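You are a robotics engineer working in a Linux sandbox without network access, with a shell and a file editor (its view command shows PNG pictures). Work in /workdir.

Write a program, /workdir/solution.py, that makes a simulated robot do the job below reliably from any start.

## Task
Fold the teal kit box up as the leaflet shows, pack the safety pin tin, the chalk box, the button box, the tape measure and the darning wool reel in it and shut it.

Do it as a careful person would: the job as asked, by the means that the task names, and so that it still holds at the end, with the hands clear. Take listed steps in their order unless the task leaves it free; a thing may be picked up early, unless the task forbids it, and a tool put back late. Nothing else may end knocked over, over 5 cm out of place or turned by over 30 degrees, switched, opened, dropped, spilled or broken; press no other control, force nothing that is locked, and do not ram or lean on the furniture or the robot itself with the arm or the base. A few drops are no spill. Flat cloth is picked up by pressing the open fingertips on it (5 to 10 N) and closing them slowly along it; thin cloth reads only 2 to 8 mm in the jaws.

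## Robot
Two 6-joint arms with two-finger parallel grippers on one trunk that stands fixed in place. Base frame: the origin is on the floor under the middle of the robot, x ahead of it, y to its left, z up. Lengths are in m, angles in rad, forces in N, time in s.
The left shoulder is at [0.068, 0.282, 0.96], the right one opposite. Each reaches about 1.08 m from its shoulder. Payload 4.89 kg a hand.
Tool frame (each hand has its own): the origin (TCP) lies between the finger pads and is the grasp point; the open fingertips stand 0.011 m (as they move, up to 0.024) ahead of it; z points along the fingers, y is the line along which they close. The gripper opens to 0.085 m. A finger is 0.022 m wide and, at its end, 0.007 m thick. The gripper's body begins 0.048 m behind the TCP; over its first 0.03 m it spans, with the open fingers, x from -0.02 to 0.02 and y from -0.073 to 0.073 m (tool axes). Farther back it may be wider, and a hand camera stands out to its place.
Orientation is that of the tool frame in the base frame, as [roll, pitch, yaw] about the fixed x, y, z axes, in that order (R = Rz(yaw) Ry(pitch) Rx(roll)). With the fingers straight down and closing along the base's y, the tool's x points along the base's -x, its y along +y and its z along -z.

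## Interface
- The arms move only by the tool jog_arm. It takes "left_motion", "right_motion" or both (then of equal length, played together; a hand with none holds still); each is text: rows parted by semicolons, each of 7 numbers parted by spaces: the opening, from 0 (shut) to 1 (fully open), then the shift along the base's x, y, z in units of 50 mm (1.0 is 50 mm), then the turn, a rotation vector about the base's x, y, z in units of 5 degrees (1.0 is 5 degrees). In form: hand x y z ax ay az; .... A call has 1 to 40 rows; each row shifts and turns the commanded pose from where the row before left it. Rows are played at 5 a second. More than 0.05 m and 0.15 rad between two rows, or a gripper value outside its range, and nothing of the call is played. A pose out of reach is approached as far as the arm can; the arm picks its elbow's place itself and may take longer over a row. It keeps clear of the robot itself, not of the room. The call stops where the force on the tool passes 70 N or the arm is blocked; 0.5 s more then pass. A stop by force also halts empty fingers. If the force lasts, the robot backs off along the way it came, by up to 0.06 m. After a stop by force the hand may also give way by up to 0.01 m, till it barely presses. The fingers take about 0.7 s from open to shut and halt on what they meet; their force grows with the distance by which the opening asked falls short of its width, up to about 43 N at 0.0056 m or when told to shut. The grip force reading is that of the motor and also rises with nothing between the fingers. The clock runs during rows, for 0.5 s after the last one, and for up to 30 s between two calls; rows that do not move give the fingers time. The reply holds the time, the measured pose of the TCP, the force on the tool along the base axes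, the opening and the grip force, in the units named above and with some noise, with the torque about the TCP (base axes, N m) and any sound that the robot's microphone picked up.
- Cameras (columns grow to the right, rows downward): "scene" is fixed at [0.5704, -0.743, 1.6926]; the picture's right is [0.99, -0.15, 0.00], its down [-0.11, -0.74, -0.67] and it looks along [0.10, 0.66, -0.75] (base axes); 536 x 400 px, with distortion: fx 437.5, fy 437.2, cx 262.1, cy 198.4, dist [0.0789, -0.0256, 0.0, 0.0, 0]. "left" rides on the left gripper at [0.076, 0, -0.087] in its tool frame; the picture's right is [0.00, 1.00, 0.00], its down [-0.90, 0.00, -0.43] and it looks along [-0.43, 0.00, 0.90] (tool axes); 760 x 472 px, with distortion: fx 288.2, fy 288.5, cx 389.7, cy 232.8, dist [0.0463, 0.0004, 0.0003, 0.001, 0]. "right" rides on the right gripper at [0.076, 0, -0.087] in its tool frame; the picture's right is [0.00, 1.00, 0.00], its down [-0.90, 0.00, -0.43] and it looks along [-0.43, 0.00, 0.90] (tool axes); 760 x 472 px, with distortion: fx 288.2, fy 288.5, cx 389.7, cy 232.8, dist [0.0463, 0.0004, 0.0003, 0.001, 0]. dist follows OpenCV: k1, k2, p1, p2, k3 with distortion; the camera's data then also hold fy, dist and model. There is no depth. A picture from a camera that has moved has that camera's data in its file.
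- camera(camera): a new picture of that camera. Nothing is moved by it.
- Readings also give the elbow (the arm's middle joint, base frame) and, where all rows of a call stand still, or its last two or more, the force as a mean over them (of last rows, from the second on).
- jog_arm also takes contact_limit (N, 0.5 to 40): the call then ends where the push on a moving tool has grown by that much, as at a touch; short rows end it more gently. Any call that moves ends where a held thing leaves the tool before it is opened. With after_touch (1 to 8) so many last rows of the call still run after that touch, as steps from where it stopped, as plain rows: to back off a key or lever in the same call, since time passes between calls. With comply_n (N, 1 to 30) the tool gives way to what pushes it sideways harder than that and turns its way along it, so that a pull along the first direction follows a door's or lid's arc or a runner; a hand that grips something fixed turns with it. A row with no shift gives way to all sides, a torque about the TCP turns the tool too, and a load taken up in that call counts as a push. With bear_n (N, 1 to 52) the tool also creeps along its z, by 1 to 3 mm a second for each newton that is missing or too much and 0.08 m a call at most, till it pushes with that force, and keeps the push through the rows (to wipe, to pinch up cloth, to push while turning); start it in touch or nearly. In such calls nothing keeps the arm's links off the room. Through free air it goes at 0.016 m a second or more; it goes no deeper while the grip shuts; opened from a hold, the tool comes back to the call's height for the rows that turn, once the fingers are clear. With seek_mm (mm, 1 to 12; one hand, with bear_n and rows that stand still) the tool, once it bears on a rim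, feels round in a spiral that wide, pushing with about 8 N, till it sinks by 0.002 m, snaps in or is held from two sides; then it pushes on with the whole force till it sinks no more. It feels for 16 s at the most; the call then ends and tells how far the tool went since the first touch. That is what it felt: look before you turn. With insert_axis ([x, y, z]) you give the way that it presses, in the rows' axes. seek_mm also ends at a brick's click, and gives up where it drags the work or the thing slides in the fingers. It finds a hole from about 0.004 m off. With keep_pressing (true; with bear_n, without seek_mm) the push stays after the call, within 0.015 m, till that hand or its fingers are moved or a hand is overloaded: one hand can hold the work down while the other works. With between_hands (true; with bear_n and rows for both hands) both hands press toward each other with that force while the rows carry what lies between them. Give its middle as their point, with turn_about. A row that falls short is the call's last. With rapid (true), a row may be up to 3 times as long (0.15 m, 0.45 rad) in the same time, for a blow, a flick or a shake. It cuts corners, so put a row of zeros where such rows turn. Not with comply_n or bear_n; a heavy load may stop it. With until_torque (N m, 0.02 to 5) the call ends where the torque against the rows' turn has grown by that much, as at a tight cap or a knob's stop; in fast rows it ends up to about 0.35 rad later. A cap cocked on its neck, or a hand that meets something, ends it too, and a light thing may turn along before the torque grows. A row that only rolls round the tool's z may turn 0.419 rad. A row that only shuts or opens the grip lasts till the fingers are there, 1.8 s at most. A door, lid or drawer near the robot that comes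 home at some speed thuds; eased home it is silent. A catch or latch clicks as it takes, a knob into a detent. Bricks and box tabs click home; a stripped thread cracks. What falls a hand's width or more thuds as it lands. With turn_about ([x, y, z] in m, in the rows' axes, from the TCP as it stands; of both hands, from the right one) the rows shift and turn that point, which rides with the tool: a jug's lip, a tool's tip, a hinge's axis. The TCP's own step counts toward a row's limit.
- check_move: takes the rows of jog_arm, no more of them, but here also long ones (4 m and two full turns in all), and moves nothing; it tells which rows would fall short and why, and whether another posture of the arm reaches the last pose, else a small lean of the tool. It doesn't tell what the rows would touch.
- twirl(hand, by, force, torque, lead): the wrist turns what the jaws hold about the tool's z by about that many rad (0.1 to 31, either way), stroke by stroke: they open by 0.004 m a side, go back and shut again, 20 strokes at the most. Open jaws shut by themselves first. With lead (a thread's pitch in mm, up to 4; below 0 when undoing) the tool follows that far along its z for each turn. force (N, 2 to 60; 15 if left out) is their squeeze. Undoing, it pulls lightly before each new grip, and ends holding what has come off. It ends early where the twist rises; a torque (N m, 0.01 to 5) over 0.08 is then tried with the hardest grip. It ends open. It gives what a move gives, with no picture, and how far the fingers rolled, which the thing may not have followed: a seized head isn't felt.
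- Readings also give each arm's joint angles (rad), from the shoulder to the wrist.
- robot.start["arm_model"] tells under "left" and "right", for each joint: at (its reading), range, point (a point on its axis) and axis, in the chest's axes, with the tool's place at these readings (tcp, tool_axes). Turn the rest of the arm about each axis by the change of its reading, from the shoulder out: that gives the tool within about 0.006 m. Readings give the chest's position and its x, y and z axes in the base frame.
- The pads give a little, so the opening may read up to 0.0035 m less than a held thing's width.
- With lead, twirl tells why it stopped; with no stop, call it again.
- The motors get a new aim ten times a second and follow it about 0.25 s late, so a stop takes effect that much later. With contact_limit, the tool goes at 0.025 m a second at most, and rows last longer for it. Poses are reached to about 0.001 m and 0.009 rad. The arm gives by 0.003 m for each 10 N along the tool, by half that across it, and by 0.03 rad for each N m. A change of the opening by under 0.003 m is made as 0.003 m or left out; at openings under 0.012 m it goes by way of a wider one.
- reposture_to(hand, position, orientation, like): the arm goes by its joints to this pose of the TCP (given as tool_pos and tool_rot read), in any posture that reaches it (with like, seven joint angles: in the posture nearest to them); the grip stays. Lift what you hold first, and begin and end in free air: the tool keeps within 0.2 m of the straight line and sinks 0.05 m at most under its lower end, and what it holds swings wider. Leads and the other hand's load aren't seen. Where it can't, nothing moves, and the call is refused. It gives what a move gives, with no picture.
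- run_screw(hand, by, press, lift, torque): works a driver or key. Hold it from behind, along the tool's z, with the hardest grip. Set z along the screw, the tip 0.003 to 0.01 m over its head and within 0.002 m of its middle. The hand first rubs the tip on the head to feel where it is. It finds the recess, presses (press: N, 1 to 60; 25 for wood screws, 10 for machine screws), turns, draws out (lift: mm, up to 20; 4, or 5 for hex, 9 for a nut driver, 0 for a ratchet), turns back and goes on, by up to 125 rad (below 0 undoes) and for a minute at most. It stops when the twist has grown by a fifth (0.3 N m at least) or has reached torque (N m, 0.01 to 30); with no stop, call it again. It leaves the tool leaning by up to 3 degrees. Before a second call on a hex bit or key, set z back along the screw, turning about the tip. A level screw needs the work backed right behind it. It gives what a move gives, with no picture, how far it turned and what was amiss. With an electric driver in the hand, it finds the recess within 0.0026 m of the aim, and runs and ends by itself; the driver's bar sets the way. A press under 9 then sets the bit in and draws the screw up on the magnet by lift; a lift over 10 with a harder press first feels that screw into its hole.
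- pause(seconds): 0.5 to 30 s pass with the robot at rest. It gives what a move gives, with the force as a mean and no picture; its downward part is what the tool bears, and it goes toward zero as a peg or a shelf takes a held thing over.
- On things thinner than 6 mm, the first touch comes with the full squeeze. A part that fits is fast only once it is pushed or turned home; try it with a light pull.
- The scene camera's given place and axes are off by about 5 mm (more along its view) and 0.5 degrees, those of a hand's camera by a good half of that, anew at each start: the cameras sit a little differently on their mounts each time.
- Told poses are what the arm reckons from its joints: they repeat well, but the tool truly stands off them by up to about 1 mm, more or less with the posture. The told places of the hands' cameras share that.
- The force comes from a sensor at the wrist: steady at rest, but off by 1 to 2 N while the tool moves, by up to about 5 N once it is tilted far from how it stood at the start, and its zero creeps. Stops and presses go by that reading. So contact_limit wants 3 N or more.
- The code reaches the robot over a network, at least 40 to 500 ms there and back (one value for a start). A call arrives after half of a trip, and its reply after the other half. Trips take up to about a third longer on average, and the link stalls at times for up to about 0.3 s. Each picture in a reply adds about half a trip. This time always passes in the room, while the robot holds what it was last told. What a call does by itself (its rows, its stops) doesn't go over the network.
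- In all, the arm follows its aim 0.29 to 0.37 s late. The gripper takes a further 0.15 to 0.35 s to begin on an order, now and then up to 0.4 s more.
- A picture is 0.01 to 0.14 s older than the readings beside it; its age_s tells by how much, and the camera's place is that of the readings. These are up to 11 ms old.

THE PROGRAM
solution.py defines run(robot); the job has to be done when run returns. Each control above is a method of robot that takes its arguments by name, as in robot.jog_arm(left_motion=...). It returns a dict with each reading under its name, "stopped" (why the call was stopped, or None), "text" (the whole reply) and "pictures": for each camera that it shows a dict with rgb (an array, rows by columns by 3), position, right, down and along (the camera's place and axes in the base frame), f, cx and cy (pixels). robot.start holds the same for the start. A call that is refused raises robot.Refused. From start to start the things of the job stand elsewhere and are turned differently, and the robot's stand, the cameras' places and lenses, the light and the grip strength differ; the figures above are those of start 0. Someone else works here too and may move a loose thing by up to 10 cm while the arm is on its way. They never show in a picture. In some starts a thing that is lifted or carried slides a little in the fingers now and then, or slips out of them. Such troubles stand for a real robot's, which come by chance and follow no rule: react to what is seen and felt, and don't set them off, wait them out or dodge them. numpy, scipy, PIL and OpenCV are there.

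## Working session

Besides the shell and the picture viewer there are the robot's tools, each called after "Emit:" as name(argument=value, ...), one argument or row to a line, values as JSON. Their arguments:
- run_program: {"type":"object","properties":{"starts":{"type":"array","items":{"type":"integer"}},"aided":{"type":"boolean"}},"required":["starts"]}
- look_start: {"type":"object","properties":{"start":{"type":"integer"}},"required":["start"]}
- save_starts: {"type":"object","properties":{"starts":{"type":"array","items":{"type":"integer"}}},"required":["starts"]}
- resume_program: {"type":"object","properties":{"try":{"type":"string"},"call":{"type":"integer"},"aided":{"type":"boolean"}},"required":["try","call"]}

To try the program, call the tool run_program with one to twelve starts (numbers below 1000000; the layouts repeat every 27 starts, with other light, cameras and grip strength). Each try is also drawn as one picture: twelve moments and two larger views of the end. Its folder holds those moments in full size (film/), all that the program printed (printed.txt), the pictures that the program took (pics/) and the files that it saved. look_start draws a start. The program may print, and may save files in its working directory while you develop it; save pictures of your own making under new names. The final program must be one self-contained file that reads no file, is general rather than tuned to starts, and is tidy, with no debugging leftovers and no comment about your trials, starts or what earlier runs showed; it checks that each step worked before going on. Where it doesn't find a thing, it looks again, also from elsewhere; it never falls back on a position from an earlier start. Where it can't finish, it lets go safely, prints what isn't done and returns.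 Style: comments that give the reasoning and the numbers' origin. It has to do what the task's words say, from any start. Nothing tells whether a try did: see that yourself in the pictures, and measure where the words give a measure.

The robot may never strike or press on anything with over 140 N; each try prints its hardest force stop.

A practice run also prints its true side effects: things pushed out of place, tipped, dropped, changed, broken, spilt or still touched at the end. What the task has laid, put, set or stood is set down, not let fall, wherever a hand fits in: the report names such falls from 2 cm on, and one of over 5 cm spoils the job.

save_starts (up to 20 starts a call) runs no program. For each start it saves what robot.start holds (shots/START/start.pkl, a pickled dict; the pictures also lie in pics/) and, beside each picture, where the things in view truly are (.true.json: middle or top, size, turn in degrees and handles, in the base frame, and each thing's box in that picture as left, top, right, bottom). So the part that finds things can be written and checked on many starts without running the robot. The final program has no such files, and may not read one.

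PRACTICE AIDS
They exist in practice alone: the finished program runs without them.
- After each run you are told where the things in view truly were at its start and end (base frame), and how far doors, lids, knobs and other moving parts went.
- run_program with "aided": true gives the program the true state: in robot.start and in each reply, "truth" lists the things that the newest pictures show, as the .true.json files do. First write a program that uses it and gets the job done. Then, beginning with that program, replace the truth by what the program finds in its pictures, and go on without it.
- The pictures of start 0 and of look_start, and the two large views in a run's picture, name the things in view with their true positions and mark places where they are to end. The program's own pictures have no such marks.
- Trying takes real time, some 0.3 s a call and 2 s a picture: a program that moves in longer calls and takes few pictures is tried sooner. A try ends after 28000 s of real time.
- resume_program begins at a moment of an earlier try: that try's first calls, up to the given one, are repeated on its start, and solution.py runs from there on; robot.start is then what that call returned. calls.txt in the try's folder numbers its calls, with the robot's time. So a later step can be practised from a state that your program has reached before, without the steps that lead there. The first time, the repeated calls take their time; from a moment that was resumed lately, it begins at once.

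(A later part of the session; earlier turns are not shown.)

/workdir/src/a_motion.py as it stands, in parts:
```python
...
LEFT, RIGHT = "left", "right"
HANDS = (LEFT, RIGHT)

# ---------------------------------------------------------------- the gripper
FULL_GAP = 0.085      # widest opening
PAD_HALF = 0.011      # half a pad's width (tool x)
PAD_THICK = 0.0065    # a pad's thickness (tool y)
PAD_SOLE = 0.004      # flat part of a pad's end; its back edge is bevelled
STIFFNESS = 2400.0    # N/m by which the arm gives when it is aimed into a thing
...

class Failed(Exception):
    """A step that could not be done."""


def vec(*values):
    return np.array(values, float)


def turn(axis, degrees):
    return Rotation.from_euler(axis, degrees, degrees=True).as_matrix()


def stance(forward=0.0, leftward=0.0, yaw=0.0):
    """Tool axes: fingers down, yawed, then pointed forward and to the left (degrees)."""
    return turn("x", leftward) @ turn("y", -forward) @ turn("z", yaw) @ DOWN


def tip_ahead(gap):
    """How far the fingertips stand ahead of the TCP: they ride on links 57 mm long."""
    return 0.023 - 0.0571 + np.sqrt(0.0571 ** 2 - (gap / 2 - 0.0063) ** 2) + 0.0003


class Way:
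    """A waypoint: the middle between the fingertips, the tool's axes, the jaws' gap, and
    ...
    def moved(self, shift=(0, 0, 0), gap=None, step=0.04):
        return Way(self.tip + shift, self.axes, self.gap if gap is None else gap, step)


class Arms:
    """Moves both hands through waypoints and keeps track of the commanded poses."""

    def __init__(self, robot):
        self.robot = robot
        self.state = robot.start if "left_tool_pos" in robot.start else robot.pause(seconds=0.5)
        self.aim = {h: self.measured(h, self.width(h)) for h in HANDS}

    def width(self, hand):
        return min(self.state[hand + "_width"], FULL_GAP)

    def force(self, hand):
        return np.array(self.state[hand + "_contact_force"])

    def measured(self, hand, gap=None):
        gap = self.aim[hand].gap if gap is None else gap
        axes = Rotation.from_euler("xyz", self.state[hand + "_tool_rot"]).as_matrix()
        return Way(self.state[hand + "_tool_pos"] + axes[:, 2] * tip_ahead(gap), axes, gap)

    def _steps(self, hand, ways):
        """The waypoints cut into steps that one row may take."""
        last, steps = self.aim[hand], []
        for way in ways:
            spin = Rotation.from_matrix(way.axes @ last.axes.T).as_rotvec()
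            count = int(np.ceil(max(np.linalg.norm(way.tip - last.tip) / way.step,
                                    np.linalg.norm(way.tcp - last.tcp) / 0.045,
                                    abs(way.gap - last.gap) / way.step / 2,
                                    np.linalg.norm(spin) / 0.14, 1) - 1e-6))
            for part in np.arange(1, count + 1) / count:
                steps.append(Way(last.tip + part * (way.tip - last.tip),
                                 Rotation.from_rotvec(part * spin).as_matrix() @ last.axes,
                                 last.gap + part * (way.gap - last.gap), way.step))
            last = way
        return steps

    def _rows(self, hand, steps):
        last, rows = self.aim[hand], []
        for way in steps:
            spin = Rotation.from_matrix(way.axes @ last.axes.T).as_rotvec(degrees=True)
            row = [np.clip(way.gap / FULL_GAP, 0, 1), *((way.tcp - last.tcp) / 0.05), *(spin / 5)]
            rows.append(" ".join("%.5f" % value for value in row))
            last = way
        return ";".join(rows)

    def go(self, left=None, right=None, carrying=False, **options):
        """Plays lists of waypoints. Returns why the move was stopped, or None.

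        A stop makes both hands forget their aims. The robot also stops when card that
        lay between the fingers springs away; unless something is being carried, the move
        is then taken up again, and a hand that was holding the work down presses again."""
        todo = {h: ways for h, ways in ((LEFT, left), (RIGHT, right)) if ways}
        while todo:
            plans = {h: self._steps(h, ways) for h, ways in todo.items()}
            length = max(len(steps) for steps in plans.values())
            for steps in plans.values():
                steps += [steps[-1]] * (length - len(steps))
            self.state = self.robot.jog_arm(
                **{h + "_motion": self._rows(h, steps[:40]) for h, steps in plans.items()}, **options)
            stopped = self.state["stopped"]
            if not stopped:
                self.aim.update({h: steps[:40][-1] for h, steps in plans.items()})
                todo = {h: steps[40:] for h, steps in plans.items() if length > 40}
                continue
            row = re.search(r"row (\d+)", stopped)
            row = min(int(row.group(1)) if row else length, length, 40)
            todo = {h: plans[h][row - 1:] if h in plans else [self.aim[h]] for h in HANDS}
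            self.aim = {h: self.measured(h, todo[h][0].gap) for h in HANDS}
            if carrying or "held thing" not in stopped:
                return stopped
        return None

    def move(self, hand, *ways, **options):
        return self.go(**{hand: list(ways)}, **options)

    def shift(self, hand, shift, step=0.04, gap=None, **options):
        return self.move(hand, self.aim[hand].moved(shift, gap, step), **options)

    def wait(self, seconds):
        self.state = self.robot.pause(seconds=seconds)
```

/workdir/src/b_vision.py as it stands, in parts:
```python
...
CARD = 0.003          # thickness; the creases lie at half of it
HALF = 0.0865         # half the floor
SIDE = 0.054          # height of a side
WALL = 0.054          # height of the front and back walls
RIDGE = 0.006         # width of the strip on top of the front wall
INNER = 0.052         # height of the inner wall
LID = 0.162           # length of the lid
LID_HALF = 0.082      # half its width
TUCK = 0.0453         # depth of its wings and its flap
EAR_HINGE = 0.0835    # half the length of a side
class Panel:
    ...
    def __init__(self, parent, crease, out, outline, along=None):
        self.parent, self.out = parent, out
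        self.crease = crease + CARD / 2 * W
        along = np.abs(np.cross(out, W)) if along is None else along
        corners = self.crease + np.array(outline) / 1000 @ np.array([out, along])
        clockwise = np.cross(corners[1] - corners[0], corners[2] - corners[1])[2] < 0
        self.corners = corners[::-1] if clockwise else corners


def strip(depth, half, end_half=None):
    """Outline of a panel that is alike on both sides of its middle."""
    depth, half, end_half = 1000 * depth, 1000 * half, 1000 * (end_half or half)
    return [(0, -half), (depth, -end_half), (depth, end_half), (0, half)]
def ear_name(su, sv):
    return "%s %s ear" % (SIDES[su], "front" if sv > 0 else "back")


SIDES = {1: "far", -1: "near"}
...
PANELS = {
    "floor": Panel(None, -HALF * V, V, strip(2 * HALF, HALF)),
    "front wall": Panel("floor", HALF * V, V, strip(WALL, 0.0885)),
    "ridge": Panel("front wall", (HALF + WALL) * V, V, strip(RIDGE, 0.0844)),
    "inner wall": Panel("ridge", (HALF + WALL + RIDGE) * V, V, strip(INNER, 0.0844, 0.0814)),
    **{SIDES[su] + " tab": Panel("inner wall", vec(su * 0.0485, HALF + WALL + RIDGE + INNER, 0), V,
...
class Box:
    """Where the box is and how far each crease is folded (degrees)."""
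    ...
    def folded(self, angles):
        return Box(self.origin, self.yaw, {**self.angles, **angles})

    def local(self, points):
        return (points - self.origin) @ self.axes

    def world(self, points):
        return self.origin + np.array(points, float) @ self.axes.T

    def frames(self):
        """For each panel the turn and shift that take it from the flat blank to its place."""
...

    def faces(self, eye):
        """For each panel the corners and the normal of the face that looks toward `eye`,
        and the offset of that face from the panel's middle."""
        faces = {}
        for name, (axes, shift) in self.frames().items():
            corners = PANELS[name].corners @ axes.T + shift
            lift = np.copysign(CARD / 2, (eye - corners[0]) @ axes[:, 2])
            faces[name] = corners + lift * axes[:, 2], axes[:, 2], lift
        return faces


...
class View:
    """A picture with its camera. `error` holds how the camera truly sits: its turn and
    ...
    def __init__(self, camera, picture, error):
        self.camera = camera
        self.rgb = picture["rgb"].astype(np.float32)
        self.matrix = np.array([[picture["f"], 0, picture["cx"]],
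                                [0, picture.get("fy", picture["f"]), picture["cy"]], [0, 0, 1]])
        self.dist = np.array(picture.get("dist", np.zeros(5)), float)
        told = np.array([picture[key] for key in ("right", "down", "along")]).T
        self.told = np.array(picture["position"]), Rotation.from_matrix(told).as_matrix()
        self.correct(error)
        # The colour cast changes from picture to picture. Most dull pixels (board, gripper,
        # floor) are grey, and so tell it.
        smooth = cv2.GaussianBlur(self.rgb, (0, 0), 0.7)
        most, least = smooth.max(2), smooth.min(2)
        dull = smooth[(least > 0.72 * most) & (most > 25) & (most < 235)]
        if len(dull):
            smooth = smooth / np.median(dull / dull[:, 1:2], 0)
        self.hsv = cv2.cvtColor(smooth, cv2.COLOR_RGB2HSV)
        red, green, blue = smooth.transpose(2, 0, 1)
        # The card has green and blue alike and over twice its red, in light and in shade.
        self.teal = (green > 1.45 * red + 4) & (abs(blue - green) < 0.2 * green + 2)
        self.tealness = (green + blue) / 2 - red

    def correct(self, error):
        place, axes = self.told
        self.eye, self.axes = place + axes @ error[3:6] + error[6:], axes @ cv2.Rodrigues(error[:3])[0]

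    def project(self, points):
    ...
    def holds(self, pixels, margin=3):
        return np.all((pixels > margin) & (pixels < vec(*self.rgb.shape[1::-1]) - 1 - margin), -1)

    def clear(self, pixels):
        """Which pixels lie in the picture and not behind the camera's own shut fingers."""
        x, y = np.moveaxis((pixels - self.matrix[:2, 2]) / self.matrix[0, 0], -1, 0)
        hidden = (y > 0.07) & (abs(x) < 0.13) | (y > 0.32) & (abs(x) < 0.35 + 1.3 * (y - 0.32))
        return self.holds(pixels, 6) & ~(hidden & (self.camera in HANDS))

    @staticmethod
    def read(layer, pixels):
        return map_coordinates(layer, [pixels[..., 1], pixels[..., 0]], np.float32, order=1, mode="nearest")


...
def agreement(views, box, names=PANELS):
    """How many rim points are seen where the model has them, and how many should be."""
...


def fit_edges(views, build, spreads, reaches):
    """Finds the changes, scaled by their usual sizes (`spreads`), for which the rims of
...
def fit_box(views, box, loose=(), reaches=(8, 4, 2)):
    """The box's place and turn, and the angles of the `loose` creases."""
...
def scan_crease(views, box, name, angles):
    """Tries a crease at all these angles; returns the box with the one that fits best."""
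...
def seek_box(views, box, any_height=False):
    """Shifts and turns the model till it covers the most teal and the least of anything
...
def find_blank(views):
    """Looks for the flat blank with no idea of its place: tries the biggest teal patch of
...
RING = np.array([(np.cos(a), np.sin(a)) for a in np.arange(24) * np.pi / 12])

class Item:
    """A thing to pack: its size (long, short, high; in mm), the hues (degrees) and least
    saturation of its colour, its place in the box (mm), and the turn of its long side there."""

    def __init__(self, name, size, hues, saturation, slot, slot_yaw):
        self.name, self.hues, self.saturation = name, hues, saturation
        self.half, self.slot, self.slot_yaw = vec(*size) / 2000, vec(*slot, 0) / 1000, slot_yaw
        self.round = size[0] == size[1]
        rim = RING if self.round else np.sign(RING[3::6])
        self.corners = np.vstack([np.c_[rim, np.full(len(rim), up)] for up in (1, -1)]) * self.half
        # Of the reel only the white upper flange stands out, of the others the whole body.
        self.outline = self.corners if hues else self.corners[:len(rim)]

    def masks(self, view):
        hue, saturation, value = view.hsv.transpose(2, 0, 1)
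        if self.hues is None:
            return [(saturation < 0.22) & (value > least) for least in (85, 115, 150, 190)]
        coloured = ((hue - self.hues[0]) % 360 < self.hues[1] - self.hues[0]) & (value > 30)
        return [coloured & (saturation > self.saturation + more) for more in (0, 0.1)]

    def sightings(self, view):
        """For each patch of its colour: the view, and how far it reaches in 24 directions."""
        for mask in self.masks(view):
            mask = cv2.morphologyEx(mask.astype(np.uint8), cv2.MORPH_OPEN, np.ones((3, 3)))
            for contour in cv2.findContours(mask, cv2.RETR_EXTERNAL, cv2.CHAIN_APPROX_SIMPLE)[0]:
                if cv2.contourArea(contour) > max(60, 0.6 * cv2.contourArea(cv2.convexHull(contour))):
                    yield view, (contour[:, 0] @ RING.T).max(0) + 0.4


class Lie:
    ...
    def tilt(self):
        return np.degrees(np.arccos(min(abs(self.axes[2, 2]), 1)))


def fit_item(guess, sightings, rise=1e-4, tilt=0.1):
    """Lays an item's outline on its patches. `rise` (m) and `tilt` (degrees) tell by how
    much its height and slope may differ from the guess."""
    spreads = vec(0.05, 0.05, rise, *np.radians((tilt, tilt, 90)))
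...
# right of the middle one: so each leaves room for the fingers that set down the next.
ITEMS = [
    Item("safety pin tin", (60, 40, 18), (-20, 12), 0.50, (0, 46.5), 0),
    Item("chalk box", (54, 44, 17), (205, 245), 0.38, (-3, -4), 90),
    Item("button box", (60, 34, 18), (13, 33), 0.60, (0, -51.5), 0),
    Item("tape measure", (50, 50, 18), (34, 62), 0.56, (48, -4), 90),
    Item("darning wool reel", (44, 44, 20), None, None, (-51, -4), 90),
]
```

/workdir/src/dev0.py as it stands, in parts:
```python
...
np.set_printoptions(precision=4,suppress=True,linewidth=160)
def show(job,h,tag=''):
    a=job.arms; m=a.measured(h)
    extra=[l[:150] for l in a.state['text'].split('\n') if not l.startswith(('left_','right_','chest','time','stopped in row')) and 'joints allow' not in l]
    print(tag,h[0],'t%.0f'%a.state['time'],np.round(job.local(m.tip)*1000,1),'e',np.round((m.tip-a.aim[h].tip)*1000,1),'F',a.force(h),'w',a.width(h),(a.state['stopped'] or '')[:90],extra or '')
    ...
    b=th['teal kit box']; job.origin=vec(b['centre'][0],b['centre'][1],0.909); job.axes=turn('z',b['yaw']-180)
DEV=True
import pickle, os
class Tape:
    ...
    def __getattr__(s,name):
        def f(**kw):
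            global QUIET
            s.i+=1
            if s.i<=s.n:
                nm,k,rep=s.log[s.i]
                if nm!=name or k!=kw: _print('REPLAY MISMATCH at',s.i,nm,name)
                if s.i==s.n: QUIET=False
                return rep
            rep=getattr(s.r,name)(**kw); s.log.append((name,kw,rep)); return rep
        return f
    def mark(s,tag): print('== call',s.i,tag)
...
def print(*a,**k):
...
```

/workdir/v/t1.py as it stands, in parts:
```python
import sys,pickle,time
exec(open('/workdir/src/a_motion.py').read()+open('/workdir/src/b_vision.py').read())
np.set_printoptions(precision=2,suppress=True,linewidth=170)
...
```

View /workdir/v/a.png

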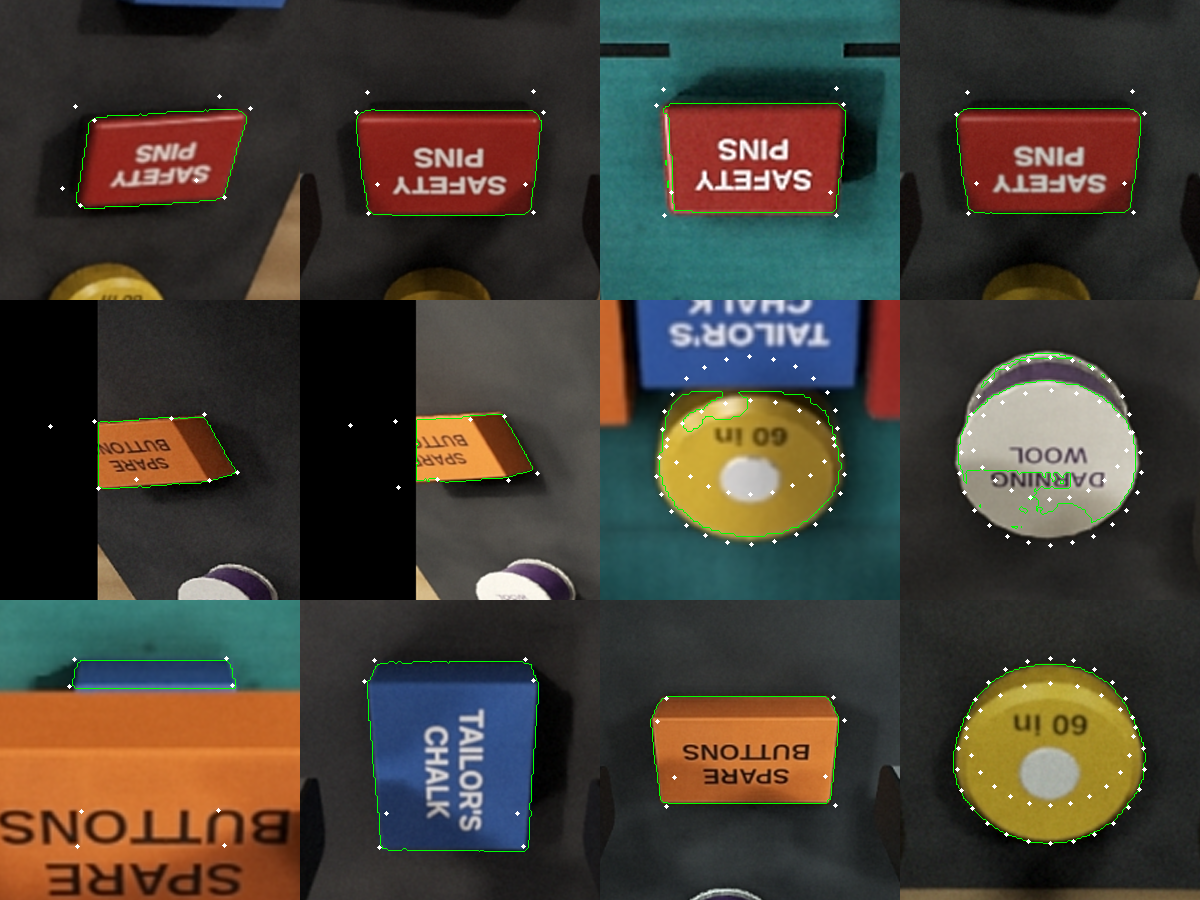

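```bash
cd /workdir && cp src/c_job.py v/c_job_040.py && python3 - <<'E'
s=open('src/a_motion.py').read()
s=s.replace('''class Failed(Exception):
    """A step that could not be done."""
''','''class Failed(Exception):
    """A step that could not be done."""


class Slipped(Failed):
    """A carried thing has left the fingers."""
''')
s=s.replace('''        return Way(self.tip + shift, self.axes, self.gap if gap is None else gap, step)
''','''        return Way(self.tip + shift, self.axes, self.gap if gap is None else gap, step)

    def blocks(self):
        """The hand as blocks (middle, half sizes), in tool axes from the fingertips."""
        jaw = self.gap / 2
        spans = [((-0.057, -0.042, -0.2), (0.042, 0.042, -0.065)),      # body
                 ((0.04, -0.03, -0.135), (0.1, 0.03, -0.082))]          # camera
        for wide, inner, outer, root, end in ((PAD_HALF, jaw, jaw + PAD_THICK, 0.038, 0),
                                              (0.008, jaw, jaw + 0.0124, 0.038, 0.0065),
                                              (0.0145, jaw, jaw + 0.022, 0.046, 0.036),
                                              (0.02, jaw, jaw + 0.031, 0.06, 0.046),
                                              (0.02, 0, max(jaw + 0.031, 0.06), 0.095, 0.06)):
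            spans += [((-wide, inner, -root), (wide, outer, -end)), ((-wide, -outer, -root), (wide, -inner, -end))]
        return [(np.add(low, high) / 2, np.subtract(high, low) / 2) for low, high in spans]
''')
i=s.index('class Arms:')
s=s[:i]+'''class Arms:
    """Moves both hands through waypoints and keeps track of the commanded poses."""

    def __init__(self, robot):
        self.robot = robot
        self.state = robot.start if "left_tool_pos" in robot.start else robot.pause(seconds=0.5)
        self.offset = {hand: np.zeros(3) for hand in HANDS}     # from the told to the true place
        self.aim = {hand: self.measured(hand, self.width(hand)) for hand in HANDS}
        self.clicks = 0

    def width(self, hand):
        return min(self.state[hand + "_width"], FULL_GAP)

    def force(self, hand):
        return np.array(self.state[hand + "_contact_force"])

    def measured(self, hand, gap=None):
        gap = self.aim[hand].gap if gap is None else gap
        axes = Rotation.from_euler("xyz", self.state[hand + "_tool_rot"]).as_matrix()
        return Way(self.state[hand + "_tool_pos"] + self.offset[hand] + axes[:, 2] * tip_ahead(gap), axes, gap)

    def set_offset(self, hand, offset):
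        self.aim[hand] = self.aim[hand].moved(offset - self.offset[hand])
        self.offset[hand] = offset

    def trim(self, hand):
        """A hand in free air should stand where it is aimed. Half of the difference is
        taken over; the rest may be the joints' friction, which changes from move to move."""
        aim, now = self.aim[hand], self.measured(hand)
        spin = Rotation.from_matrix(now.axes @ aim.axes.T).as_rotvec()
        self.aim[hand] = Way((aim.tip + now.tip) / 2, Rotation.from_rotvec(spin / 2).as_matrix() @ aim.axes, aim.gap)

    def _steps(self, hand, ways):
        """The waypoints cut into steps that one row may take (0.05 m, 0.15 rad)."""
        last, steps = self.aim[hand], []
        for way in ways:
            spin = Rotation.from_matrix(way.axes @ last.axes.T).as_rotvec()
            count = int(np.ceil(max(np.linalg.norm(way.tip - last.tip) / way.step,
                                    np.linalg.norm(way.tcp - last.tcp) / 0.045,
                                    abs(way.gap - last.gap) / way.step / 2,
                                    np.linalg.norm(spin) / 0.14, 1) - 1e-6))
            for part in np.arange(1, count + 1) / count:
                steps.append(Way(last.tip + part * (way.tip - last.tip),
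                                 Rotation.from_rotvec(part * spin).as_matrix() @ last.axes,
                                 last.gap + part * (way.gap - last.gap), way.step))
            last = way
        return steps

    def _rows(self, hand, steps):
        last, rows = self.aim[hand], []
        for way in steps:
            spin = Rotation.from_matrix(way.axes @ last.axes.T).as_rotvec(degrees=True)
            row = [np.clip(way.gap / FULL_GAP, 0, 1), *((way.tcp - last.tcp) / 0.05), *(spin / 5)]
            rows.append(" ".join("%.5f" % value for value in row))
            last = way
        return ";".join(rows)

    def _hear(self, reply):
        self.state = reply
        self.clicks += sum(line.count("click") for line in reply["text"].splitlines() if line.startswith("heard"))

    def go(self, left=None, right=None, carrying=False, **options):
        """Plays lists of waypoints. Returns whether a contact_limit ended the move.

        A stop makes both hands forget their aims. The robot also stops when card that
        lay between the fingers springs away; unless something is being carried, the move
        is then taken up again, and a hand that was holding the work down presses again."""
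        todo = {hand: ways for hand, ways in ((LEFT, left), (RIGHT, right)) if ways}
        upsets = 0
        while todo:
            plans = {hand: self._steps(hand, ways) for hand, ways in todo.items()}
            length = max(len(steps) for steps in plans.values())
            for steps in plans.values():
                steps += [steps[-1]] * (length - len(steps))
            self._hear(self.robot.jog_arm(
                **{hand + "_motion": self._rows(hand, steps[:40]) for hand, steps in plans.items()}, **options))
            stopped = self.state["stopped"]
            if stopped:
                row = re.search(r"row (\\d+)", stopped)
                row = min(int(row.group(1)) if row else length, length, 40)
                todo = {hand: plans[hand][row - 1:] if hand in plans else [self.aim[hand]] for hand in HANDS}
                self.aim = {hand: self.measured(hand, todo[hand][0].gap) for hand in HANDS}
                if "as much as was asked" in stopped:
                    return True
                if "held thing" not in stopped or upsets > 5:
                    raise Failed(stopped)
                if carrying:
                    raise Slipped(stopped)
                upsets += 1
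                continue
            self.aim.update({hand: steps[:40][-1] for hand, steps in plans.items()})
            todo = {hand: steps[40:] for hand, steps in plans.items() if length > 40}
            for hand, steps in plans.items():
                # Rows go on from where one fell short, so the end is aimed at once more.
                if hand + " hand out of reach" in self.state["text"]:
                    self.aim[hand] = self.measured(hand)
                    if not upsets:
                        todo.setdefault(hand, steps[-1:])
                    upsets += 1
        return False

    def move(self, hand, *ways, **options):
        return self.go(**{hand: list(ways)}, **options)

    def shift(self, hand, shift, step=0.04, gap=None, **options):
        return self.move(hand, self.aim[hand].moved(shift, gap, step), **options)

    def wait(self, seconds):
        self._hear(self.robot.pause(seconds=seconds))

    def reaches(self, hand, way):
        """Whether the hand can stand at this waypoint."""
        text = self.robot.check_move(**{hand + "_motion": self._rows(hand, [way])})["text"]
        return "short by" not in text
'''
open('src/a_motion.py','w').write(s)

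s=open('src/b_vision.py').read()
a=s.index('    def clear(self, pixels):'); b=s.index('    @staticmethod\n    def read(')
s=s[:a]+'''    def hide(self, points):
        """Marks the part of the picture that a body with these points on it may cover."""
        points = points[(points - self.eye) @ self.axes[:, 2] > 0.02]
        if len(points):
            cv2.fillConvexPoly(self.hidden, cv2.convexHull(self.project(points).astype(np.int32)), 1)

    def clear(self, pixels):
        return self.holds(pixels, 6) & (self.read(self.hidden, pixels) == 0)

'''+s[b:]
s=s.replace('''        self.tealness = (green + blue) / 2 - red
''','''        self.tealness = (green + blue) / 2 - red
        self.hidden = np.zeros(red.shape, np.uint8)
''')
a=s.index('class Item:'); b=s.index('    def masks(self')
s=s[:a]+'''class Item:
    """A thing to pack. Lengths are in mm: `size` (long, short, high), `band` (how far down
    from its top its colour goes) and `slot` (its place in the box, where its long side lies
    along u or, if `turned`, along v). `hues` (degrees) and `saturation` (least) give its
    colour; without them it is white."""

    def __init__(self, name, size, band, slot, turned=False, hues=None, saturation=None):
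        self.name, self.hues, self.saturation = name, hues, saturation
        self.half, self.slot, self.turned = vec(*size) / 2000, vec(*slot, 0) / 1000, turned
        self.round = size[0] == size[1]
        rim = (RING if self.round else np.sign(RING[3::6])) * self.half[:2]
        self.outline = np.vstack([np.c_[rim, np.full(len(rim), self.half[2] - down)] for down in (0, band / 1000)])
        # Points all over it, for keeping clear of it.
        rim = RING if self.round else np.c_[grid(*[np.linspace(-1, 1, 13)] * 2)]
        self.body = np.vstack([np.c_[rim * part, np.full(len(rim), up)]
                               for part, up in ((0.5, 1), (1, 1), (1, 0), (1, -1))]) * self.half

'''+s[b:]
s=s.replace("np.c_[grid(*[np.linspace(-1, 1, 13)] * 2)]","grid(*[np.linspace(-1, 1, 11)] * 2)")
a=s.index('ITEMS = [')
s=s[:a]+'''ITEMS = [
    Item("safety pin tin", (60, 40, 18), 6, (0, 46.5), hues=(-20, 12), saturation=0.5),
    Item("chalk box", (54, 44, 17), 17, (-3, -4), turned=True, hues=(205, 245), saturation=0.38),
    Item("button box", (60, 34, 18), 18, (0, -51.5), hues=(13, 33), saturation=0.6),
    Item("tape measure", (50, 50, 18), 17, (48, -4), turned=True, hues=(34, 62), saturation=0.56),
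    Item("darning wool reel", (44, 44, 20), 1, (-51, -4), turned=True),
]
'''
s=s.replace('''        return np.degrees(np.arccos(min(abs(self.axes[2, 2]), 1)))
''','''        return np.degrees(np.arccos(min(abs(self.axes[2, 2]), 1)))

    @property
    def body(self):
        return self.middle + self.item.body @ self.axes.T
''')
s=s.replace('''        self.corners = corners[::-1] if clockwise else corners
''','''        self.corners = corners[::-1] if clockwise else corners
        # Points on its rim and all over it, for keeping clear of it.
        rim = np.vstack([np.linspace(start, end, int(np.linalg.norm(end - start) / 0.005) + 2)
                         for start, end in zip(corners, np.roll(corners, -1, 0))])
        self.body = np.vstack([rim.mean(0) + part * (rim - rim.mean(0)) for part in (1, 0.7, 0.35)])
''')
s=s.replace('''    def faces(self, eye):''','''    def body(self):
        """Points on all that stands up round the floor."""
        return np.vstack([PANELS[name].body @ axes.T + shift
                          for name, (axes, shift) in self.frames().items() if name != "floor"])

    def faces(self, eye):''')
open('src/b_vision.py','w').write(s)
s=open('src/a_motion.py').read()
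s=s.replace('''def turn(axis''','''def grid(*steps):
    """All combinations of the steps along each axis, one to a row."""
    return np.stack(np.meshgrid(*steps, indexing="ij"), -1).reshape(-1, len(steps))


def turn(axis''')
s=s.replace('HANDS = (LEFT, RIGHT)','HANDS = (LEFT, RIGHT)\nSCENE = "scene"')
open('src/a_motion.py','w').write(s)
E
rm src/c_job.py
cat > src/c1_station.py <<'E'


# ---------------------------------------------------------------- looking and aiming
LOOK = {LEFT: vec(-0.02, 0.14, 0.13), RIGHT: vec(-0.02, -0.17, 0.13)}


class Station:
    """What is known of the box and the cameras, and waypoints in the box's axes."""

    def __init__(self, robot):
        self.robot = robot
        self.arms = Arms(robot)
        self.errors = {camera: np.zeros(9) for camera in (*HANDS, SCENE)}
        self.box = None

    def at(self, tip, axes, gap=0.0, step=0.04):
        return Way(self.box.world(tip), self.box.axes @ axes, gap, step)

    def over(self, u, v, w, axes, step=0.04):
        """Shut fingers, with their lowest point at height w."""
        sole = PAD_HALF * abs(axes[2, 0]) + PAD_SOLE * abs(axes[2, 1])
        return self.at((u, v, w + sole), axes, 0.0, step)

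    def aside(self, way, shift, gap=None, step=0.04):
        return way.moved(self.box.axes @ shift, gap, step)

    def risen(self, hand, height):
        """The hand's waypoint straight above where it is, no lower than that height."""
        aim = self.arms.aim[hand]
        return aim.moved(max(0, self.box.origin[2] + height - aim.tip[2]) * W)

    def view(self, camera):
        view = View(camera, self.robot.camera(camera=camera)["pictures"][camera], self.errors[camera])
        for hand in HANDS:
            way = self.arms.measured(hand, self.arms.width(hand))
            for middle, half in way.blocks()[2 * (hand == camera):]:
                view.hide(way.tip + (middle + half * grid(*[(-1, 0, 1)] * 3)) @ way.axes.T)
        return view

    def views_from(self, spots):
        """Takes each hand up and over to its waypoint, and a picture from there."""
        self.arms.go(**{hand: [self.risen(hand, min(way.tip[2] - self.box.origin[2], 0.1)), way, way]
                        for hand, way in spots.items()})
        for hand in spots:
            self.arms.trim(hand)
        return [self.view(hand) for hand in spots]

    def survey(self):
        """Finds the blank, feels its height, and learns from it how the hand cameras sit."""
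        for _ in range(4):
            self.box = find_blank([self.view(camera) for camera in (SCENE, *HANDS)])
            if not self.box:
                # From higher up and farther apart the hands see more, and hide less.
                self.arms.go(self.arms.aim[LEFT].moved((0.02, 0.06, 0.04), 0),
                             self.arms.aim[RIGHT].moved((0.02, -0.06, 0.04), 0))
            elif self.calibrate(self.feel_blank()):
                return
        raise Failed("the blank was not found")

    def feel_blank(self):
        """Puts both hands down on the blank and returns the height that each tells for the board."""
        def both(height, step):
            return [[self.over(-0.03, v, height, stance(), step)] for v in (0.1, -0.2)]

        self.arms.go(*both(0.04, 0.04))
        if not self.arms.go(*both(-0.03, 0.005), contact_limit=4):
            raise Failed("nothing was felt where the blank is seen")
        self.arms.go(*both(min(self.box.local(self.arms.aim[hand].tip)[2] for hand in HANDS) - 0.004, 0.004))
        return {hand: self.arms.measured(hand).tip[2] - self.arms.offset[hand][2] - CARD for hand in HANDS}

    def calibrate(self, heights):
        """A wrong camera place turns with the hand while the blank stays, so pictures at
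        three turns of the wrist tell the two apart. Returns whether they all agree."""
        guess = self.box = Box((*self.box.origin[:2], np.mean(list(heights.values()))), self.box.yaw)
        views = []
        for yaw in (80, -80, 0):
            views += self.views_from({LEFT: self.at((-0.01, 0.12, 0.16), stance(yaw=yaw)),
                                      RIGHT: self.at((-0.01, -0.18 - abs(yaw) / 1200, 0.16), stance(yaw=-yaw))})

        def build(changes):
            for hand, error in zip(HANDS, changes[3:].reshape(2, 8)):
                self.errors[hand] = np.r_[error, guess.origin[2] - heights[hand]]
            for view in views:
                view.correct(self.errors[view.camera])
            return Box(guess.origin + (*changes[:2], 0), guess.yaw + changes[2])

        # Usual errors: 0.3 degrees and 3 mm for a camera on its mount, 0.7 mm for a hand.
        spreads = vec(0.01, 0.01, 3, *([0.006] * 3 + [0.003] * 3 + [0.0007] * 2) * 2)
        self.box = build(fit_edges(views, build, spreads, (16, 8, 4, 2)))
        for hand in HANDS:
            self.arms.set_offset(hand, self.errors[hand][6:])
        return all(self.agrees([view], self.box) for view in views)

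    @staticmethod
    def agrees(views, box):
        seen, wanted = agreement(views, box)
        return seen > max(25, 0.5 * wanted)

    def place_box(self, views, scans=None, loose=()):
        """Brings the model up to date with the pictures. `scans` lists the creases that may
        have changed much, with the angles to try. Returns whether the model fits."""
        scans = scans or {}
        for far_off in (False, True):
            box = seek_box(views, self.box)[0] if far_off else self.box
            box = fit_box(views, box, reaches=(12, 6))
            for name, angles in scans.items():
                box = scan_crease(views, box, name, angles)
            box = fit_box(views, box, list({**scans, **dict.fromkeys(loose)}), (6, 3, 2))
            if self.agrees(views, box):
                self.box = box
                return True
        return False

    def look(self, scans=None, loose=(), spots=LOOK):
        """Lets go of the box and looks at it; if it isn't made out, again from higher up."""
        for higher in (0, 0.05):
            views = self.views_from({hand: self.at(spot + higher * (W - U), stance()) for hand, spot in spots.items()})
            if self.place_box(views, scans, loose):
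                return
        raise Failed("the box was not made out")
E
cat > src/c2_fold.py <<'E'


# ---------------------------------------------------------------- folding
SET_TIME = 3.0
FINGER_END = np.array([(0, 0), (0.004, 0), (0.0065, 0.0025), (0.0124, 0.0065)])
WALLS = ("far side", "near side")


def swing(out, degrees):
    """Direction of a panel that lay flat along `out`, and its inward normal."""
    c, s = np.cos(np.radians(degrees)), np.sin(np.radians(degrees))
    return c * out + s * W, -s * out + c * W


class Folding(Station):
    def pad(self, point, axes, toward, gap, step=0.04):
        """The lower rim of the gripping face of the finger on the `toward` side at a point."""
        across = axes[:, 1] * np.sign(axes[:, 1] @ toward)
        return self.at(point - across * gap / 2 + PAD_HALF * abs(axes[2, 0]) * W, axes, gap, step)

    def touch(self, point, push, axes, step=0.012):
        """Shut fingers that just touch a face at a point; `push` points into the face."""
        corners = [sign * back * axes[:, 1] - up * axes[:, 2]
                   for back, up in FINGER_END for sign in (1, -1)]
        corner = max(corners, key=lambda corner: corner @ push)
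        edge = PAD_HALF * np.sign(np.round(axes[:, 0] @ push, 3)) * axes[:, 0]
        return self.at(point - corner * (abs(axes[:, 1] @ push) > 1e-3) - edge, axes, 0.0, step)

    def hold(self, u, v, axes, force):
        return [self.over(u, v, 0.09, axes), self.over(u, v, 0.012, axes),
                self.over(u, v, CARD - force / STIFFNESS, axes, step=0.007)]

    def lift_edge(self, hand, hinge, out, length, axes, push, angle):
        arms = self.arms
        edge, floor = hinge + length * out, -0.001 * W
        arms.move(hand, self.pad(edge + 0.007 * out + 0.012 * W, axes, out, FULL_GAP),
                  self.pad(edge + 0.007 * out + floor, axes, out, FULL_GAP, 0.007))
        zero = arms.force(hand)
        depth = 0.004
        for _ in range(3):
            arms.move(hand, self.pad(edge - depth * out + floor, axes, out, FULL_GAP, 0.004))
            felt = (arms.force(hand) - zero) @ (self.box.axes @ out)
            if felt > 0.8 * push:
                break
            depth += min((push - felt) / 3000, 0.004)
        ways = []
        for degrees in np.arange(5, angle + 1, 5):
            along, inward = swing(out, degrees)
            ways.append(self.pad(hinge + (length - depth) * along + CARD / 2 * (W - inward) + floor,
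                                 axes, out, FULL_GAP, 0.006))
        arms.move(hand, *ways)

    def bend(self, hand, hinge, out, length, axes, first, last):
        arms, under = self.arms, 0.011
        lean = (axes[:, 2] @ out) / axes[2, 2]

        def way(degrees, step=0.007):
            along, inward = swing(out, degrees)
            face = hinge + CARD / 2 * (W - inward)
            if degrees < 90:
                point = face + (length - 0.003) * along - under * (W + lean * out)
                point[2] = max(point[2], 0.001)
            else:
                point = face + (length - under) * along
            return self.pad(point, axes, out, np.interp(degrees, (60, 120), (FULL_GAP, 0.04)), step)

        start = self.aside(way(first), 0.012 * out, step=0.015)
        arms.move(hand, arms.aim[hand].moved((start.tip - arms.aim[hand].tip) * (1, 1, 0), step=0.012), start,
                  *[way(d) for d in np.linspace(first, last, int((last - first) / 8) + 1)])
        arms.shift(hand, way(last).tip - arms.measured(hand).tip, step=0.004)
        arms.wait(SET_TIME)
        back = [way(d, 0.016) for d in np.linspace(last, 90, 5)[1:]]
        arms.move(hand, *back, self.aside(back[-1], 0.02 * out + 0.01 * W, step=0.015),
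                  self.aside(back[-1], 0.02 * out + 0.05 * W))

    def raise_panel(self, hand, name, hinge, length, axes, push, last, holding):
        out, angle = PANELS[name].out, self.box.angles[name]
        above = self.pad(hinge + (length + 0.007) * out + 0.07 * W, axes, out, FULL_GAP)
        self.arms.go(**{hand: [above.moved(0.02 * W), above], RIGHT if hand == LEFT else LEFT: holding})
        if angle < 15:
            self.lift_edge(hand, hinge, out, length, axes, push, 40)
        self.bend(hand, hinge, out, length, axes, np.clip(angle - 4, 17, 70), last)

    def draw_near(self, distance):
        axes = stance(15)
        down, pull = {}, {}
        for hand, (u, v) in {LEFT: (0.083, 0.172), RIGHT: (LID_HALF + TUCK, -0.225)}.items():
            start, end = u + PAD_HALF + 0.007, u + PAD_HALF - distance
            down[hand] = [self.over(start, v, 0.03, axes), self.over(start, v, -0.001, axes, 0.01)]
            pull[hand] = [self.over(start, v, 0.0005, axes), self.over(end, v, 0.0005, axes, 0.008),
                          self.over(end, v, 0.0005, axes), self.over(end + 0.01, v, 0.04, axes)]
        self.arms.go(**down)
        self.arms.go(**pull)
        self.box = Box(self.box.world(-distance * U), self.box.yaw)
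        self.look()

    def fold_side(self, su):
        hand, sv = (LEFT, 1) if su > 0 else (RIGHT, -1)
        name = SIDES[su] + " side"
        self.raise_panel(hand, name, vec(su * HALF, sv * 0.04, 0), SIDE,
                         turn("x", -10 * sv) @ stance(-4 * su, 0, -90 * sv), 14, 154,
                         self.hold(0, -0.05 * sv, stance(0, 30 * sv), 42))
        self.box = self.box.folded({name: 85, ear_name(su, 1): -15, ear_name(su, -1): -15})
        self.look({name: range(0, 100, 3), **{ear_name(su, end): range(-45, 15, 4) for end in (1, -1)}})

    def fold_ears(self, sv):
        arms = self.arms
        hand, other = (LEFT, RIGHT) if sv > 0 else (RIGHT, LEFT)
        axes = stance(0, -25 * sv, -90 * sv)
        arms.go(**{other: self.hold(0, -0.04 * sv, stance(0, 25 * sv), 20),
                   hand: [self.at((0, 0.13 * sv, 0.11), axes)]})
        for su in (sv, -sv):
            if self.box.angles[ear_name(su, sv)] < 70:
                self.fold_ear(hand, su, sv, axes)
        self.box = self.box.folded({ear_name(su, sv): 85 for su in SIDES})
        self.look({ear_name(su, sv): range(-40, 115, 4) for su in SIDES}, WALLS)

    def fold_ear(self, hand, su, sv, axes):
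        out, on = su * U, sv * V
        corner = vec(su * HALF, sv * EAR_HINGE, 0.012)

        def way(outside, beyond, gap, up=0.0, step=0.012):
            return self.at(corner + (outside - gap / 2) * out + beyond * on + up * W, axes, gap, step)

        wide, tight = 0.054, 0.028
        self.arms.move(hand, way(0.042, 0.036, 0, 0.065, 0.04), way(0.042, 0.036, 0, 0, 0.02),
                       way(0.008, 0.036, 0), way(-0.006, 0.027, 0), way(-0.012, 0.017, 0),
                       way(0.012, 0.017, wide, step=0.03), way(0.012, 0.017, wide),
                       way(0.010, -0.002, wide, 0.003, 0.008), way(0.004, -0.012, 0.044, 0.006, 0.006),
                       way(0.003, -0.026, 0.040, 0.006, 0.006), way(0.003, -0.026, tight, 0.006, 0.003))
        self.arms.wait(SET_TIME)
        loose = tight + 0.008
        self.arms.move(hand, way(0.006, -0.026, loose, 0.006), way(0.004, -0.026, loose, 0.006),
                       way(0.004, -0.026, loose, 0.075, 0.015))

    def curl_inner_wall(self):
        axes, hinge, length = stance(0, -4), vec(0, HALF + WALL + RIDGE / 2, 0), INNER + RIDGE / 2
        above = self.pad(hinge + (length + 0.007) * V + 0.04 * W, axes, V, FULL_GAP)
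        self.arms.go([above.moved(0.06 * W), above], self.hold(0, -0.03, stance(0, 20), 30))
        self.lift_edge(LEFT, hinge, V, length, axes, 12, 70)
        self.arms.move(LEFT, self.aside(self.arms.aim[LEFT], 0.04 * V, step=0.012),
                       self.aside(self.arms.aim[LEFT], 0.045 * V + 0.03 * W, gap=0))

    def roll_way(self, wall, ridge, inner, lean, reach=0.036, gap=None, clear=0.0, step=0.008):
        crease = vec(0.04, HALF, CARD / 2) + 0.053 * swing(V, wall)[0] + 0.008 * swing(V, wall + ridge)[0]
        along, inward = swing(V, wall + ridge + inner)
        axes = stance(0, -lean)
        back, up = -axes[:, 1], -axes[:, 2]
        corners = FINGER_END[:, :1] * back + FINGER_END[:, 1:] * up
        rim = crease + reach * along - CARD / 2 * inward - corners[np.argmax(corners @ inward)]
        overhang = (0.051 - reach) * max(0, np.sin(np.radians(90 - lean - wall - ridge - inner)))
        rim += (overhang + clear) * V
        if gap is None:
            gap = (HALF + CARD / 2 - rim[1]) / np.cos(np.radians(lean))
        return self.at(rim - back * gap / 2, axes, gap, step)

    def roll_front(self):
        arms, way = self.arms, self.roll_way
        self.curl_inner_wall()
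        start = way(0, 6, 20, 25, gap=0, clear=0.008, step=0.015)
        arms.move(LEFT, self.aside(start, vec(0, 0.005, 0.05)), start,
                  way(0, 15, 30, 25, gap=0), way(20, 20, 35, 25, gap=0), way(35, 18, 35, 25, gap=0.013),
                  way(50, 18, 35, 25, gap=0.025), way(70, 18, 40, 25, 0.03, gap=0.03),
                  way(88, 18, 55, 25, 0.025), way(90, 25, 70, 25, 0.024))
        arms.move(LEFT, way(90, 35, 90, 25, 0.024), way(90, 50, 100, 20, 0.026), way(90, 55, 108, 10, 0.032),
                  way(90, 55, 116, 0, 0.036), self.at((0.04, 0.08125, 0.02), stance(), 0.0125, 0.004))
        arms.move(LEFT, self.at((0.04, 0.0825, 0.02), stance(), 0.009, 0.004))
        axes = stance(40, 20)

        def poke(height, step=0.04):
            return self.at(vec(-0.06, 0.0795, height) - PAD_HALF * np.sign(-axes[2, 0]) * axes[:, 0], axes, 0, step)

        arms.move(RIGHT, self.over(0, -0.03, 0.1, stance(0, 20), 0.03), self.over(-0.05, 0.03, 0.1, axes),
                  poke(0.075), poke(0.062, 0.006))
        arms.clicks = 0
        for height in (0.03, 0.026, 0.022):
            arms.move(RIGHT, poke(height, 0.003))
            arms.wait(2)
            if arms.clicks >= 2:
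                break
        arms.move(RIGHT, poke(0.075, 0.01), self.over(-0.05, 0, 0.1, axes))
        arms.move(LEFT, self.at((0.04, 0.082, 0.02), stance(), 0.04, 0.01))
        self.box = self.box.folded({"front wall": 90, "ridge": 90, "inner wall": 90,
                                    **{ear_name(su, 1): 90 for su in SIDES}})
        self.look({"front wall": range(0, 100, 5), "ridge": range(0, 100, 10), "inner wall": range(0, 130, 10)},
                  WALLS)

    def fold_tuck(self, name):
        out = PANELS[name].out
        if name == "flap":
            hinge, axes, last = vec(0, -HALF - WALL - LID, 0), stance(0, 4), 105
        else:
            hinge, last = vec(out[0] * LID_HALF, -0.255, 0), 150
            axes = turn("x", 10) @ stance(-4 * out[0], 0, 90)
        self.raise_panel(RIGHT, name, hinge, TUCK, axes, 16, last, self.holding_lid())

    def holding_lid(self):
        press = self.hold(0, -0.18, stance(0, -30), 45)
        return press[-1:] if np.linalg.norm(self.arms.aim[LEFT].tip - press[-1].tip) < 0.03 else press

    def fold_tucks(self):
        tucks = {"flap": 60, "far wing": 87, "near wing": 87}
        self.arms.move(RIGHT, self.at((-0.02, -0.3, 0.13), stance()))
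        for name, wanted in tucks.items():
            if self.box.angles[name] < wanted - 12:
                self.fold_tuck(name)
        self.box = self.box.folded(tucks)
        self.arms.go([self.risen(LEFT, 0.12), self.at(LOOK[LEFT], stance())], [self.risen(RIGHT, 0.12)])
        self.look({name: range(0, 110, 4) for name in tucks})

    def lid_way(self, wall, lid, reach, gap=0.0, step=0.012):
        along, inward = swing(-V, wall + lid)
        crease = vec(0, -HALF, CARD / 2) + WALL * swing(-V, wall)[0]
        point = crease + reach * along - CARD / 2 * inward
        lean = np.degrees(np.arccos(max((point[1] + HALF + CARD / 2) / FULL_GAP, 0.5)))
        axes = stance(0, lean)
        corners = FINGER_END[:, :1] * axes[:, 1] - FINGER_END[:, 1:] * axes[:, 2]
        rim = point - corners[np.argmax(corners @ inward)]
        return self.at(rim - axes[:, 1] * gap / 2, axes, gap, step)

    def lift_lid(self):
        arms = self.arms
        hinge = vec(0, -HALF, CARD / 2)

        def way(degrees, gap, back=0.0, step=0.025):
            spin, axes = turn("x", -degrees), stance(0, 35, 90)
            tip = vec(-LID_HALF, -0.235, 0.016) - back * axes[:, 2]
            return self.at(hinge + spin @ (tip - hinge), spin @ axes, gap, step)

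        arms.go(self.hold(0, -0.02, stance(0, -20), 15), [way(0, 0.04, 0.09, 0.04), way(0, 0.03)])
        arms.move(RIGHT, way(0, 0.0, step=0.04))
        arms.move(RIGHT, *[way(d, 0.0) for d in range(5, 61, 5)])
        arms.move(RIGHT, *[way(d, 0.0) for d in range(55, 29, -5)], way(30, 0.03, step=0.04),
                  way(30, 0.03), way(30, 0.03), way(30, 0.03, 0.07))

    def raise_back_wall(self):
        arms = self.arms
        self.lift_lid()
        start = self.lid_way(10, 0, 0.15)
        behind = self.aside(start, -0.04 * V)
        arms.move(RIGHT, behind.moved(0.1 * W), behind, start,
                  *[self.lid_way(d, 5, 0.148, step=0.025) for d in range(15, 66, 10)],
                  self.lid_way(78, 5, 0.08, step=0.02), self.lid_way(91, 10, 0.04))
        arms.wait(SET_TIME)
        arms.move(RIGHT, *[self.lid_way(d, 0, r, step=0.025) for d, r in ((75, 0.1), (60, 0.15), (30, 0.15))],
                  self.aside(self.lid_way(30, 0, 0.15), -0.1 * V))
        self.box = self.box.folded({"back wall": 38, **{ear_name(su, -1): 90 for su in SIDES}})
        self.look_at_lid()

    def look_at_lid(self):
        self.look({"back wall": range(0, 100, 3), "lid": range(-10, 100, 4)}, ["flap"],
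                  {LEFT: vec(-0.02, 0.04, 0.2), RIGHT: vec(-0.04, -0.4, 0.2)})

    def shut(self):
        arms = self.arms
        brace = self.touch(vec(0, HALF + CARD / 2, 0.045), -V, stance(0, -50, -90), 0.008)
        start = self.lid_way(28, 0, 0.15, FULL_GAP, 0.04)
        arms.go([self.aside(brace, vec(0, 0.03, 0.07)), self.aside(brace, 0.01 * V), brace],
                [self.aside(start, vec(0, -0.08, 0.06)), self.aside(start, -0.06 * V), start])
        arms.move(RIGHT, *[self.lid_way(d, 5, 0.148, FULL_GAP, 0.025) for d in range(35, 66, 10)],
                  self.lid_way(78, 5, 0.09, FULL_GAP, 0.02),
                  *[self.lid_way(91, d, r, FULL_GAP) for d, r in ((10, .07), (28, .062), (45, .06), (60, .062))])
        axes = stance(0, -12, -90)

        def horn(rim, step=0.008):
            return self.touch(rim, -V, axes, step)

        def at_tip(lid, flap, depth, clear=0.0, step=0.008):
            along, inward = swing(-V, 90 + lid + flap)
            tip = (vec(0, -HALF, CARD / 2 + WALL) + LID * swing(-V, 90 + lid)[0]
                   + TUCK * along - CARD / 2 * inward)
            return horn(tip + depth * axes[:, 2] + clear * V, step)

        arms.move(LEFT, self.aside(brace, vec(0, 0.03, 0.01), step=0.02), at_tip(61, 55, 0.012, 0.02, 0.04),
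                  at_tip(61, 55, 0.012), at_tip(61, 70, 0.016), at_tip(61, 85, 0.02), at_tip(61, 100, 0.023))
        arms.go([horn(vec(0, 0.069, 0.063), 0.002), horn(vec(0, 0.073, 0.062), 0.002)],
                [self.lid_way(90, 70, 0.066, FULL_GAP, 0.004), self.lid_way(90, 79, 0.07, FULL_GAP, 0.004)])
        flat = stance(0, 0, -90)
        arms.move(LEFT, horn(vec(0, 0.09, 0.065)), horn(vec(0, 0.09, 0.11), 0.03), self.over(0, 0.073, 0.105, flat),
                  self.over(0, 0.073, 0.057 - 12 / STIFFNESS, flat, 0.008))
        arms.wait(SET_TIME)
        arms.go([self.over(0, 0.073, 0.08, flat, 0.008), self.over(0, 0.16, 0.18, flat)],
                [self.aside(arms.aim[RIGHT], vec(0, -0.02, 0.02), step=0.008),
                 self.aside(arms.aim[RIGHT], vec(0, -0.1, 0.15))])
        self.box = self.box.folded({"back wall": 88, "lid": 92, "flap": 88})
        self.look({"back wall": range(30, 95, 4), "lid": range(0, 96, 4)},
                  spots={LEFT: vec(-0.03, 0.18, 0.15), RIGHT: vec(-0.03, -0.2, 0.15)})
E
cat > mk.sh <<'E'
#!/bin/bash
# usage: mk.sh [devfile]
cd /workdir
if [ -n "$1" ]; then cat src/[a-c]*_*.py src/dev0.py "$1" > solution.py; else cat src/[a-d]*_*.py > solution.py; fi
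python3 -m py_compile solution.py
E
python3 - <<'E'
s=open('/workdir/src/dev0.py').read()
a=s.index('def show('); b=s.index('DEV=True')
s=s[:a]+'''SHORT={'far side':'left side','near side':'right side','ridge':'wall top','flap':'lid flap','far wing':'left lid wing','near wing':'right lid wing'}
def tname(n): return 'teal kit box '+SHORT.get(n,n.replace('far','left').replace('near','right'))
def show(job,h,tag=''):
    a=job.arms; m=a.measured(h)
    print(tag,h[0],'t%.0f'%a.state['time'],np.round(job.box.local(m.tip)*1000,1),'e',np.round((m.tip-a.aim[h].tip)*1000,1),'F',a.force(h),'w',a.width(h))
def recent(robot,n=3):
    th={}
    for nm,k,r in [e for e in robot.log[-n:] if e[0]=='camera']:
        for t in r.get('truth',[]): th[t['name']]=t
    return th
def compare(job,tag,names=None):
    th=recent(job.robot); b=th.get('teal kit box'); B=job.box
    s='c%d t%.0f %s (%.0f,%.0f,%.1f)'%(job.robot.i,job.arms.state['time'],tag,*B.origin[:2]*1000,B.yaw)
    if b: s+=' err(%.1f,%.1f,%.1f)'%(*((B.origin-b['centre'])[:2]*1000),(B.yaw-b['yaw'])%360-180)
    for n in names or []: s+=' %s %.0f/%s'%(''.join(w[0] for w in n.split()),B.angles[n],'%.0f'%th[tname(n)]['now'] if tname(n) in th else '?')
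    print(s)
'''+s[b:]
s=s.replace("rep=getattr(s.r,name)(**kw); s.log","rep=getattr(s.r,name)(**kw); s.log")
open('/workdir/src/dev0.py','w').write(s)
E
cat > src/dev.py <<'E'
RESUME=[]
class Dev(Folding):
    def place_box(self,views,scans=None,loose=()):
        ok=super().place_box(views,scans,loose)
        compare(self,'%d/%d'%agreement(views,self.box)+('' if ok else ' NOFIT'),list({**(scans or {}),**dict.fromkeys(loose)})); return ok
def dev(robot):
    j=Dev(robot); a=j.arms
    j.survey(); compare(j,'survey z%.4f'%j.box.origin[2])
    print(robot.check_move(left_motion='0 10 0 0 0 0 0')['text'][:300],'|',robot.check_move(left_motion='0 1 0 0 0 0 0')['text'][:200])
    j.draw_near(0.045)
    j.fold_side(1); j.fold_side(-1); j.fold_ears(-1); j.fold_ears(1)
    j.roll_front(); print('clicks',a.clicks)
    j.fold_tucks(); j.raise_back_wall(); robot.mark('open')
    j.shut()
E
./mk.sh src/dev.py
```

```text
(no output)
```

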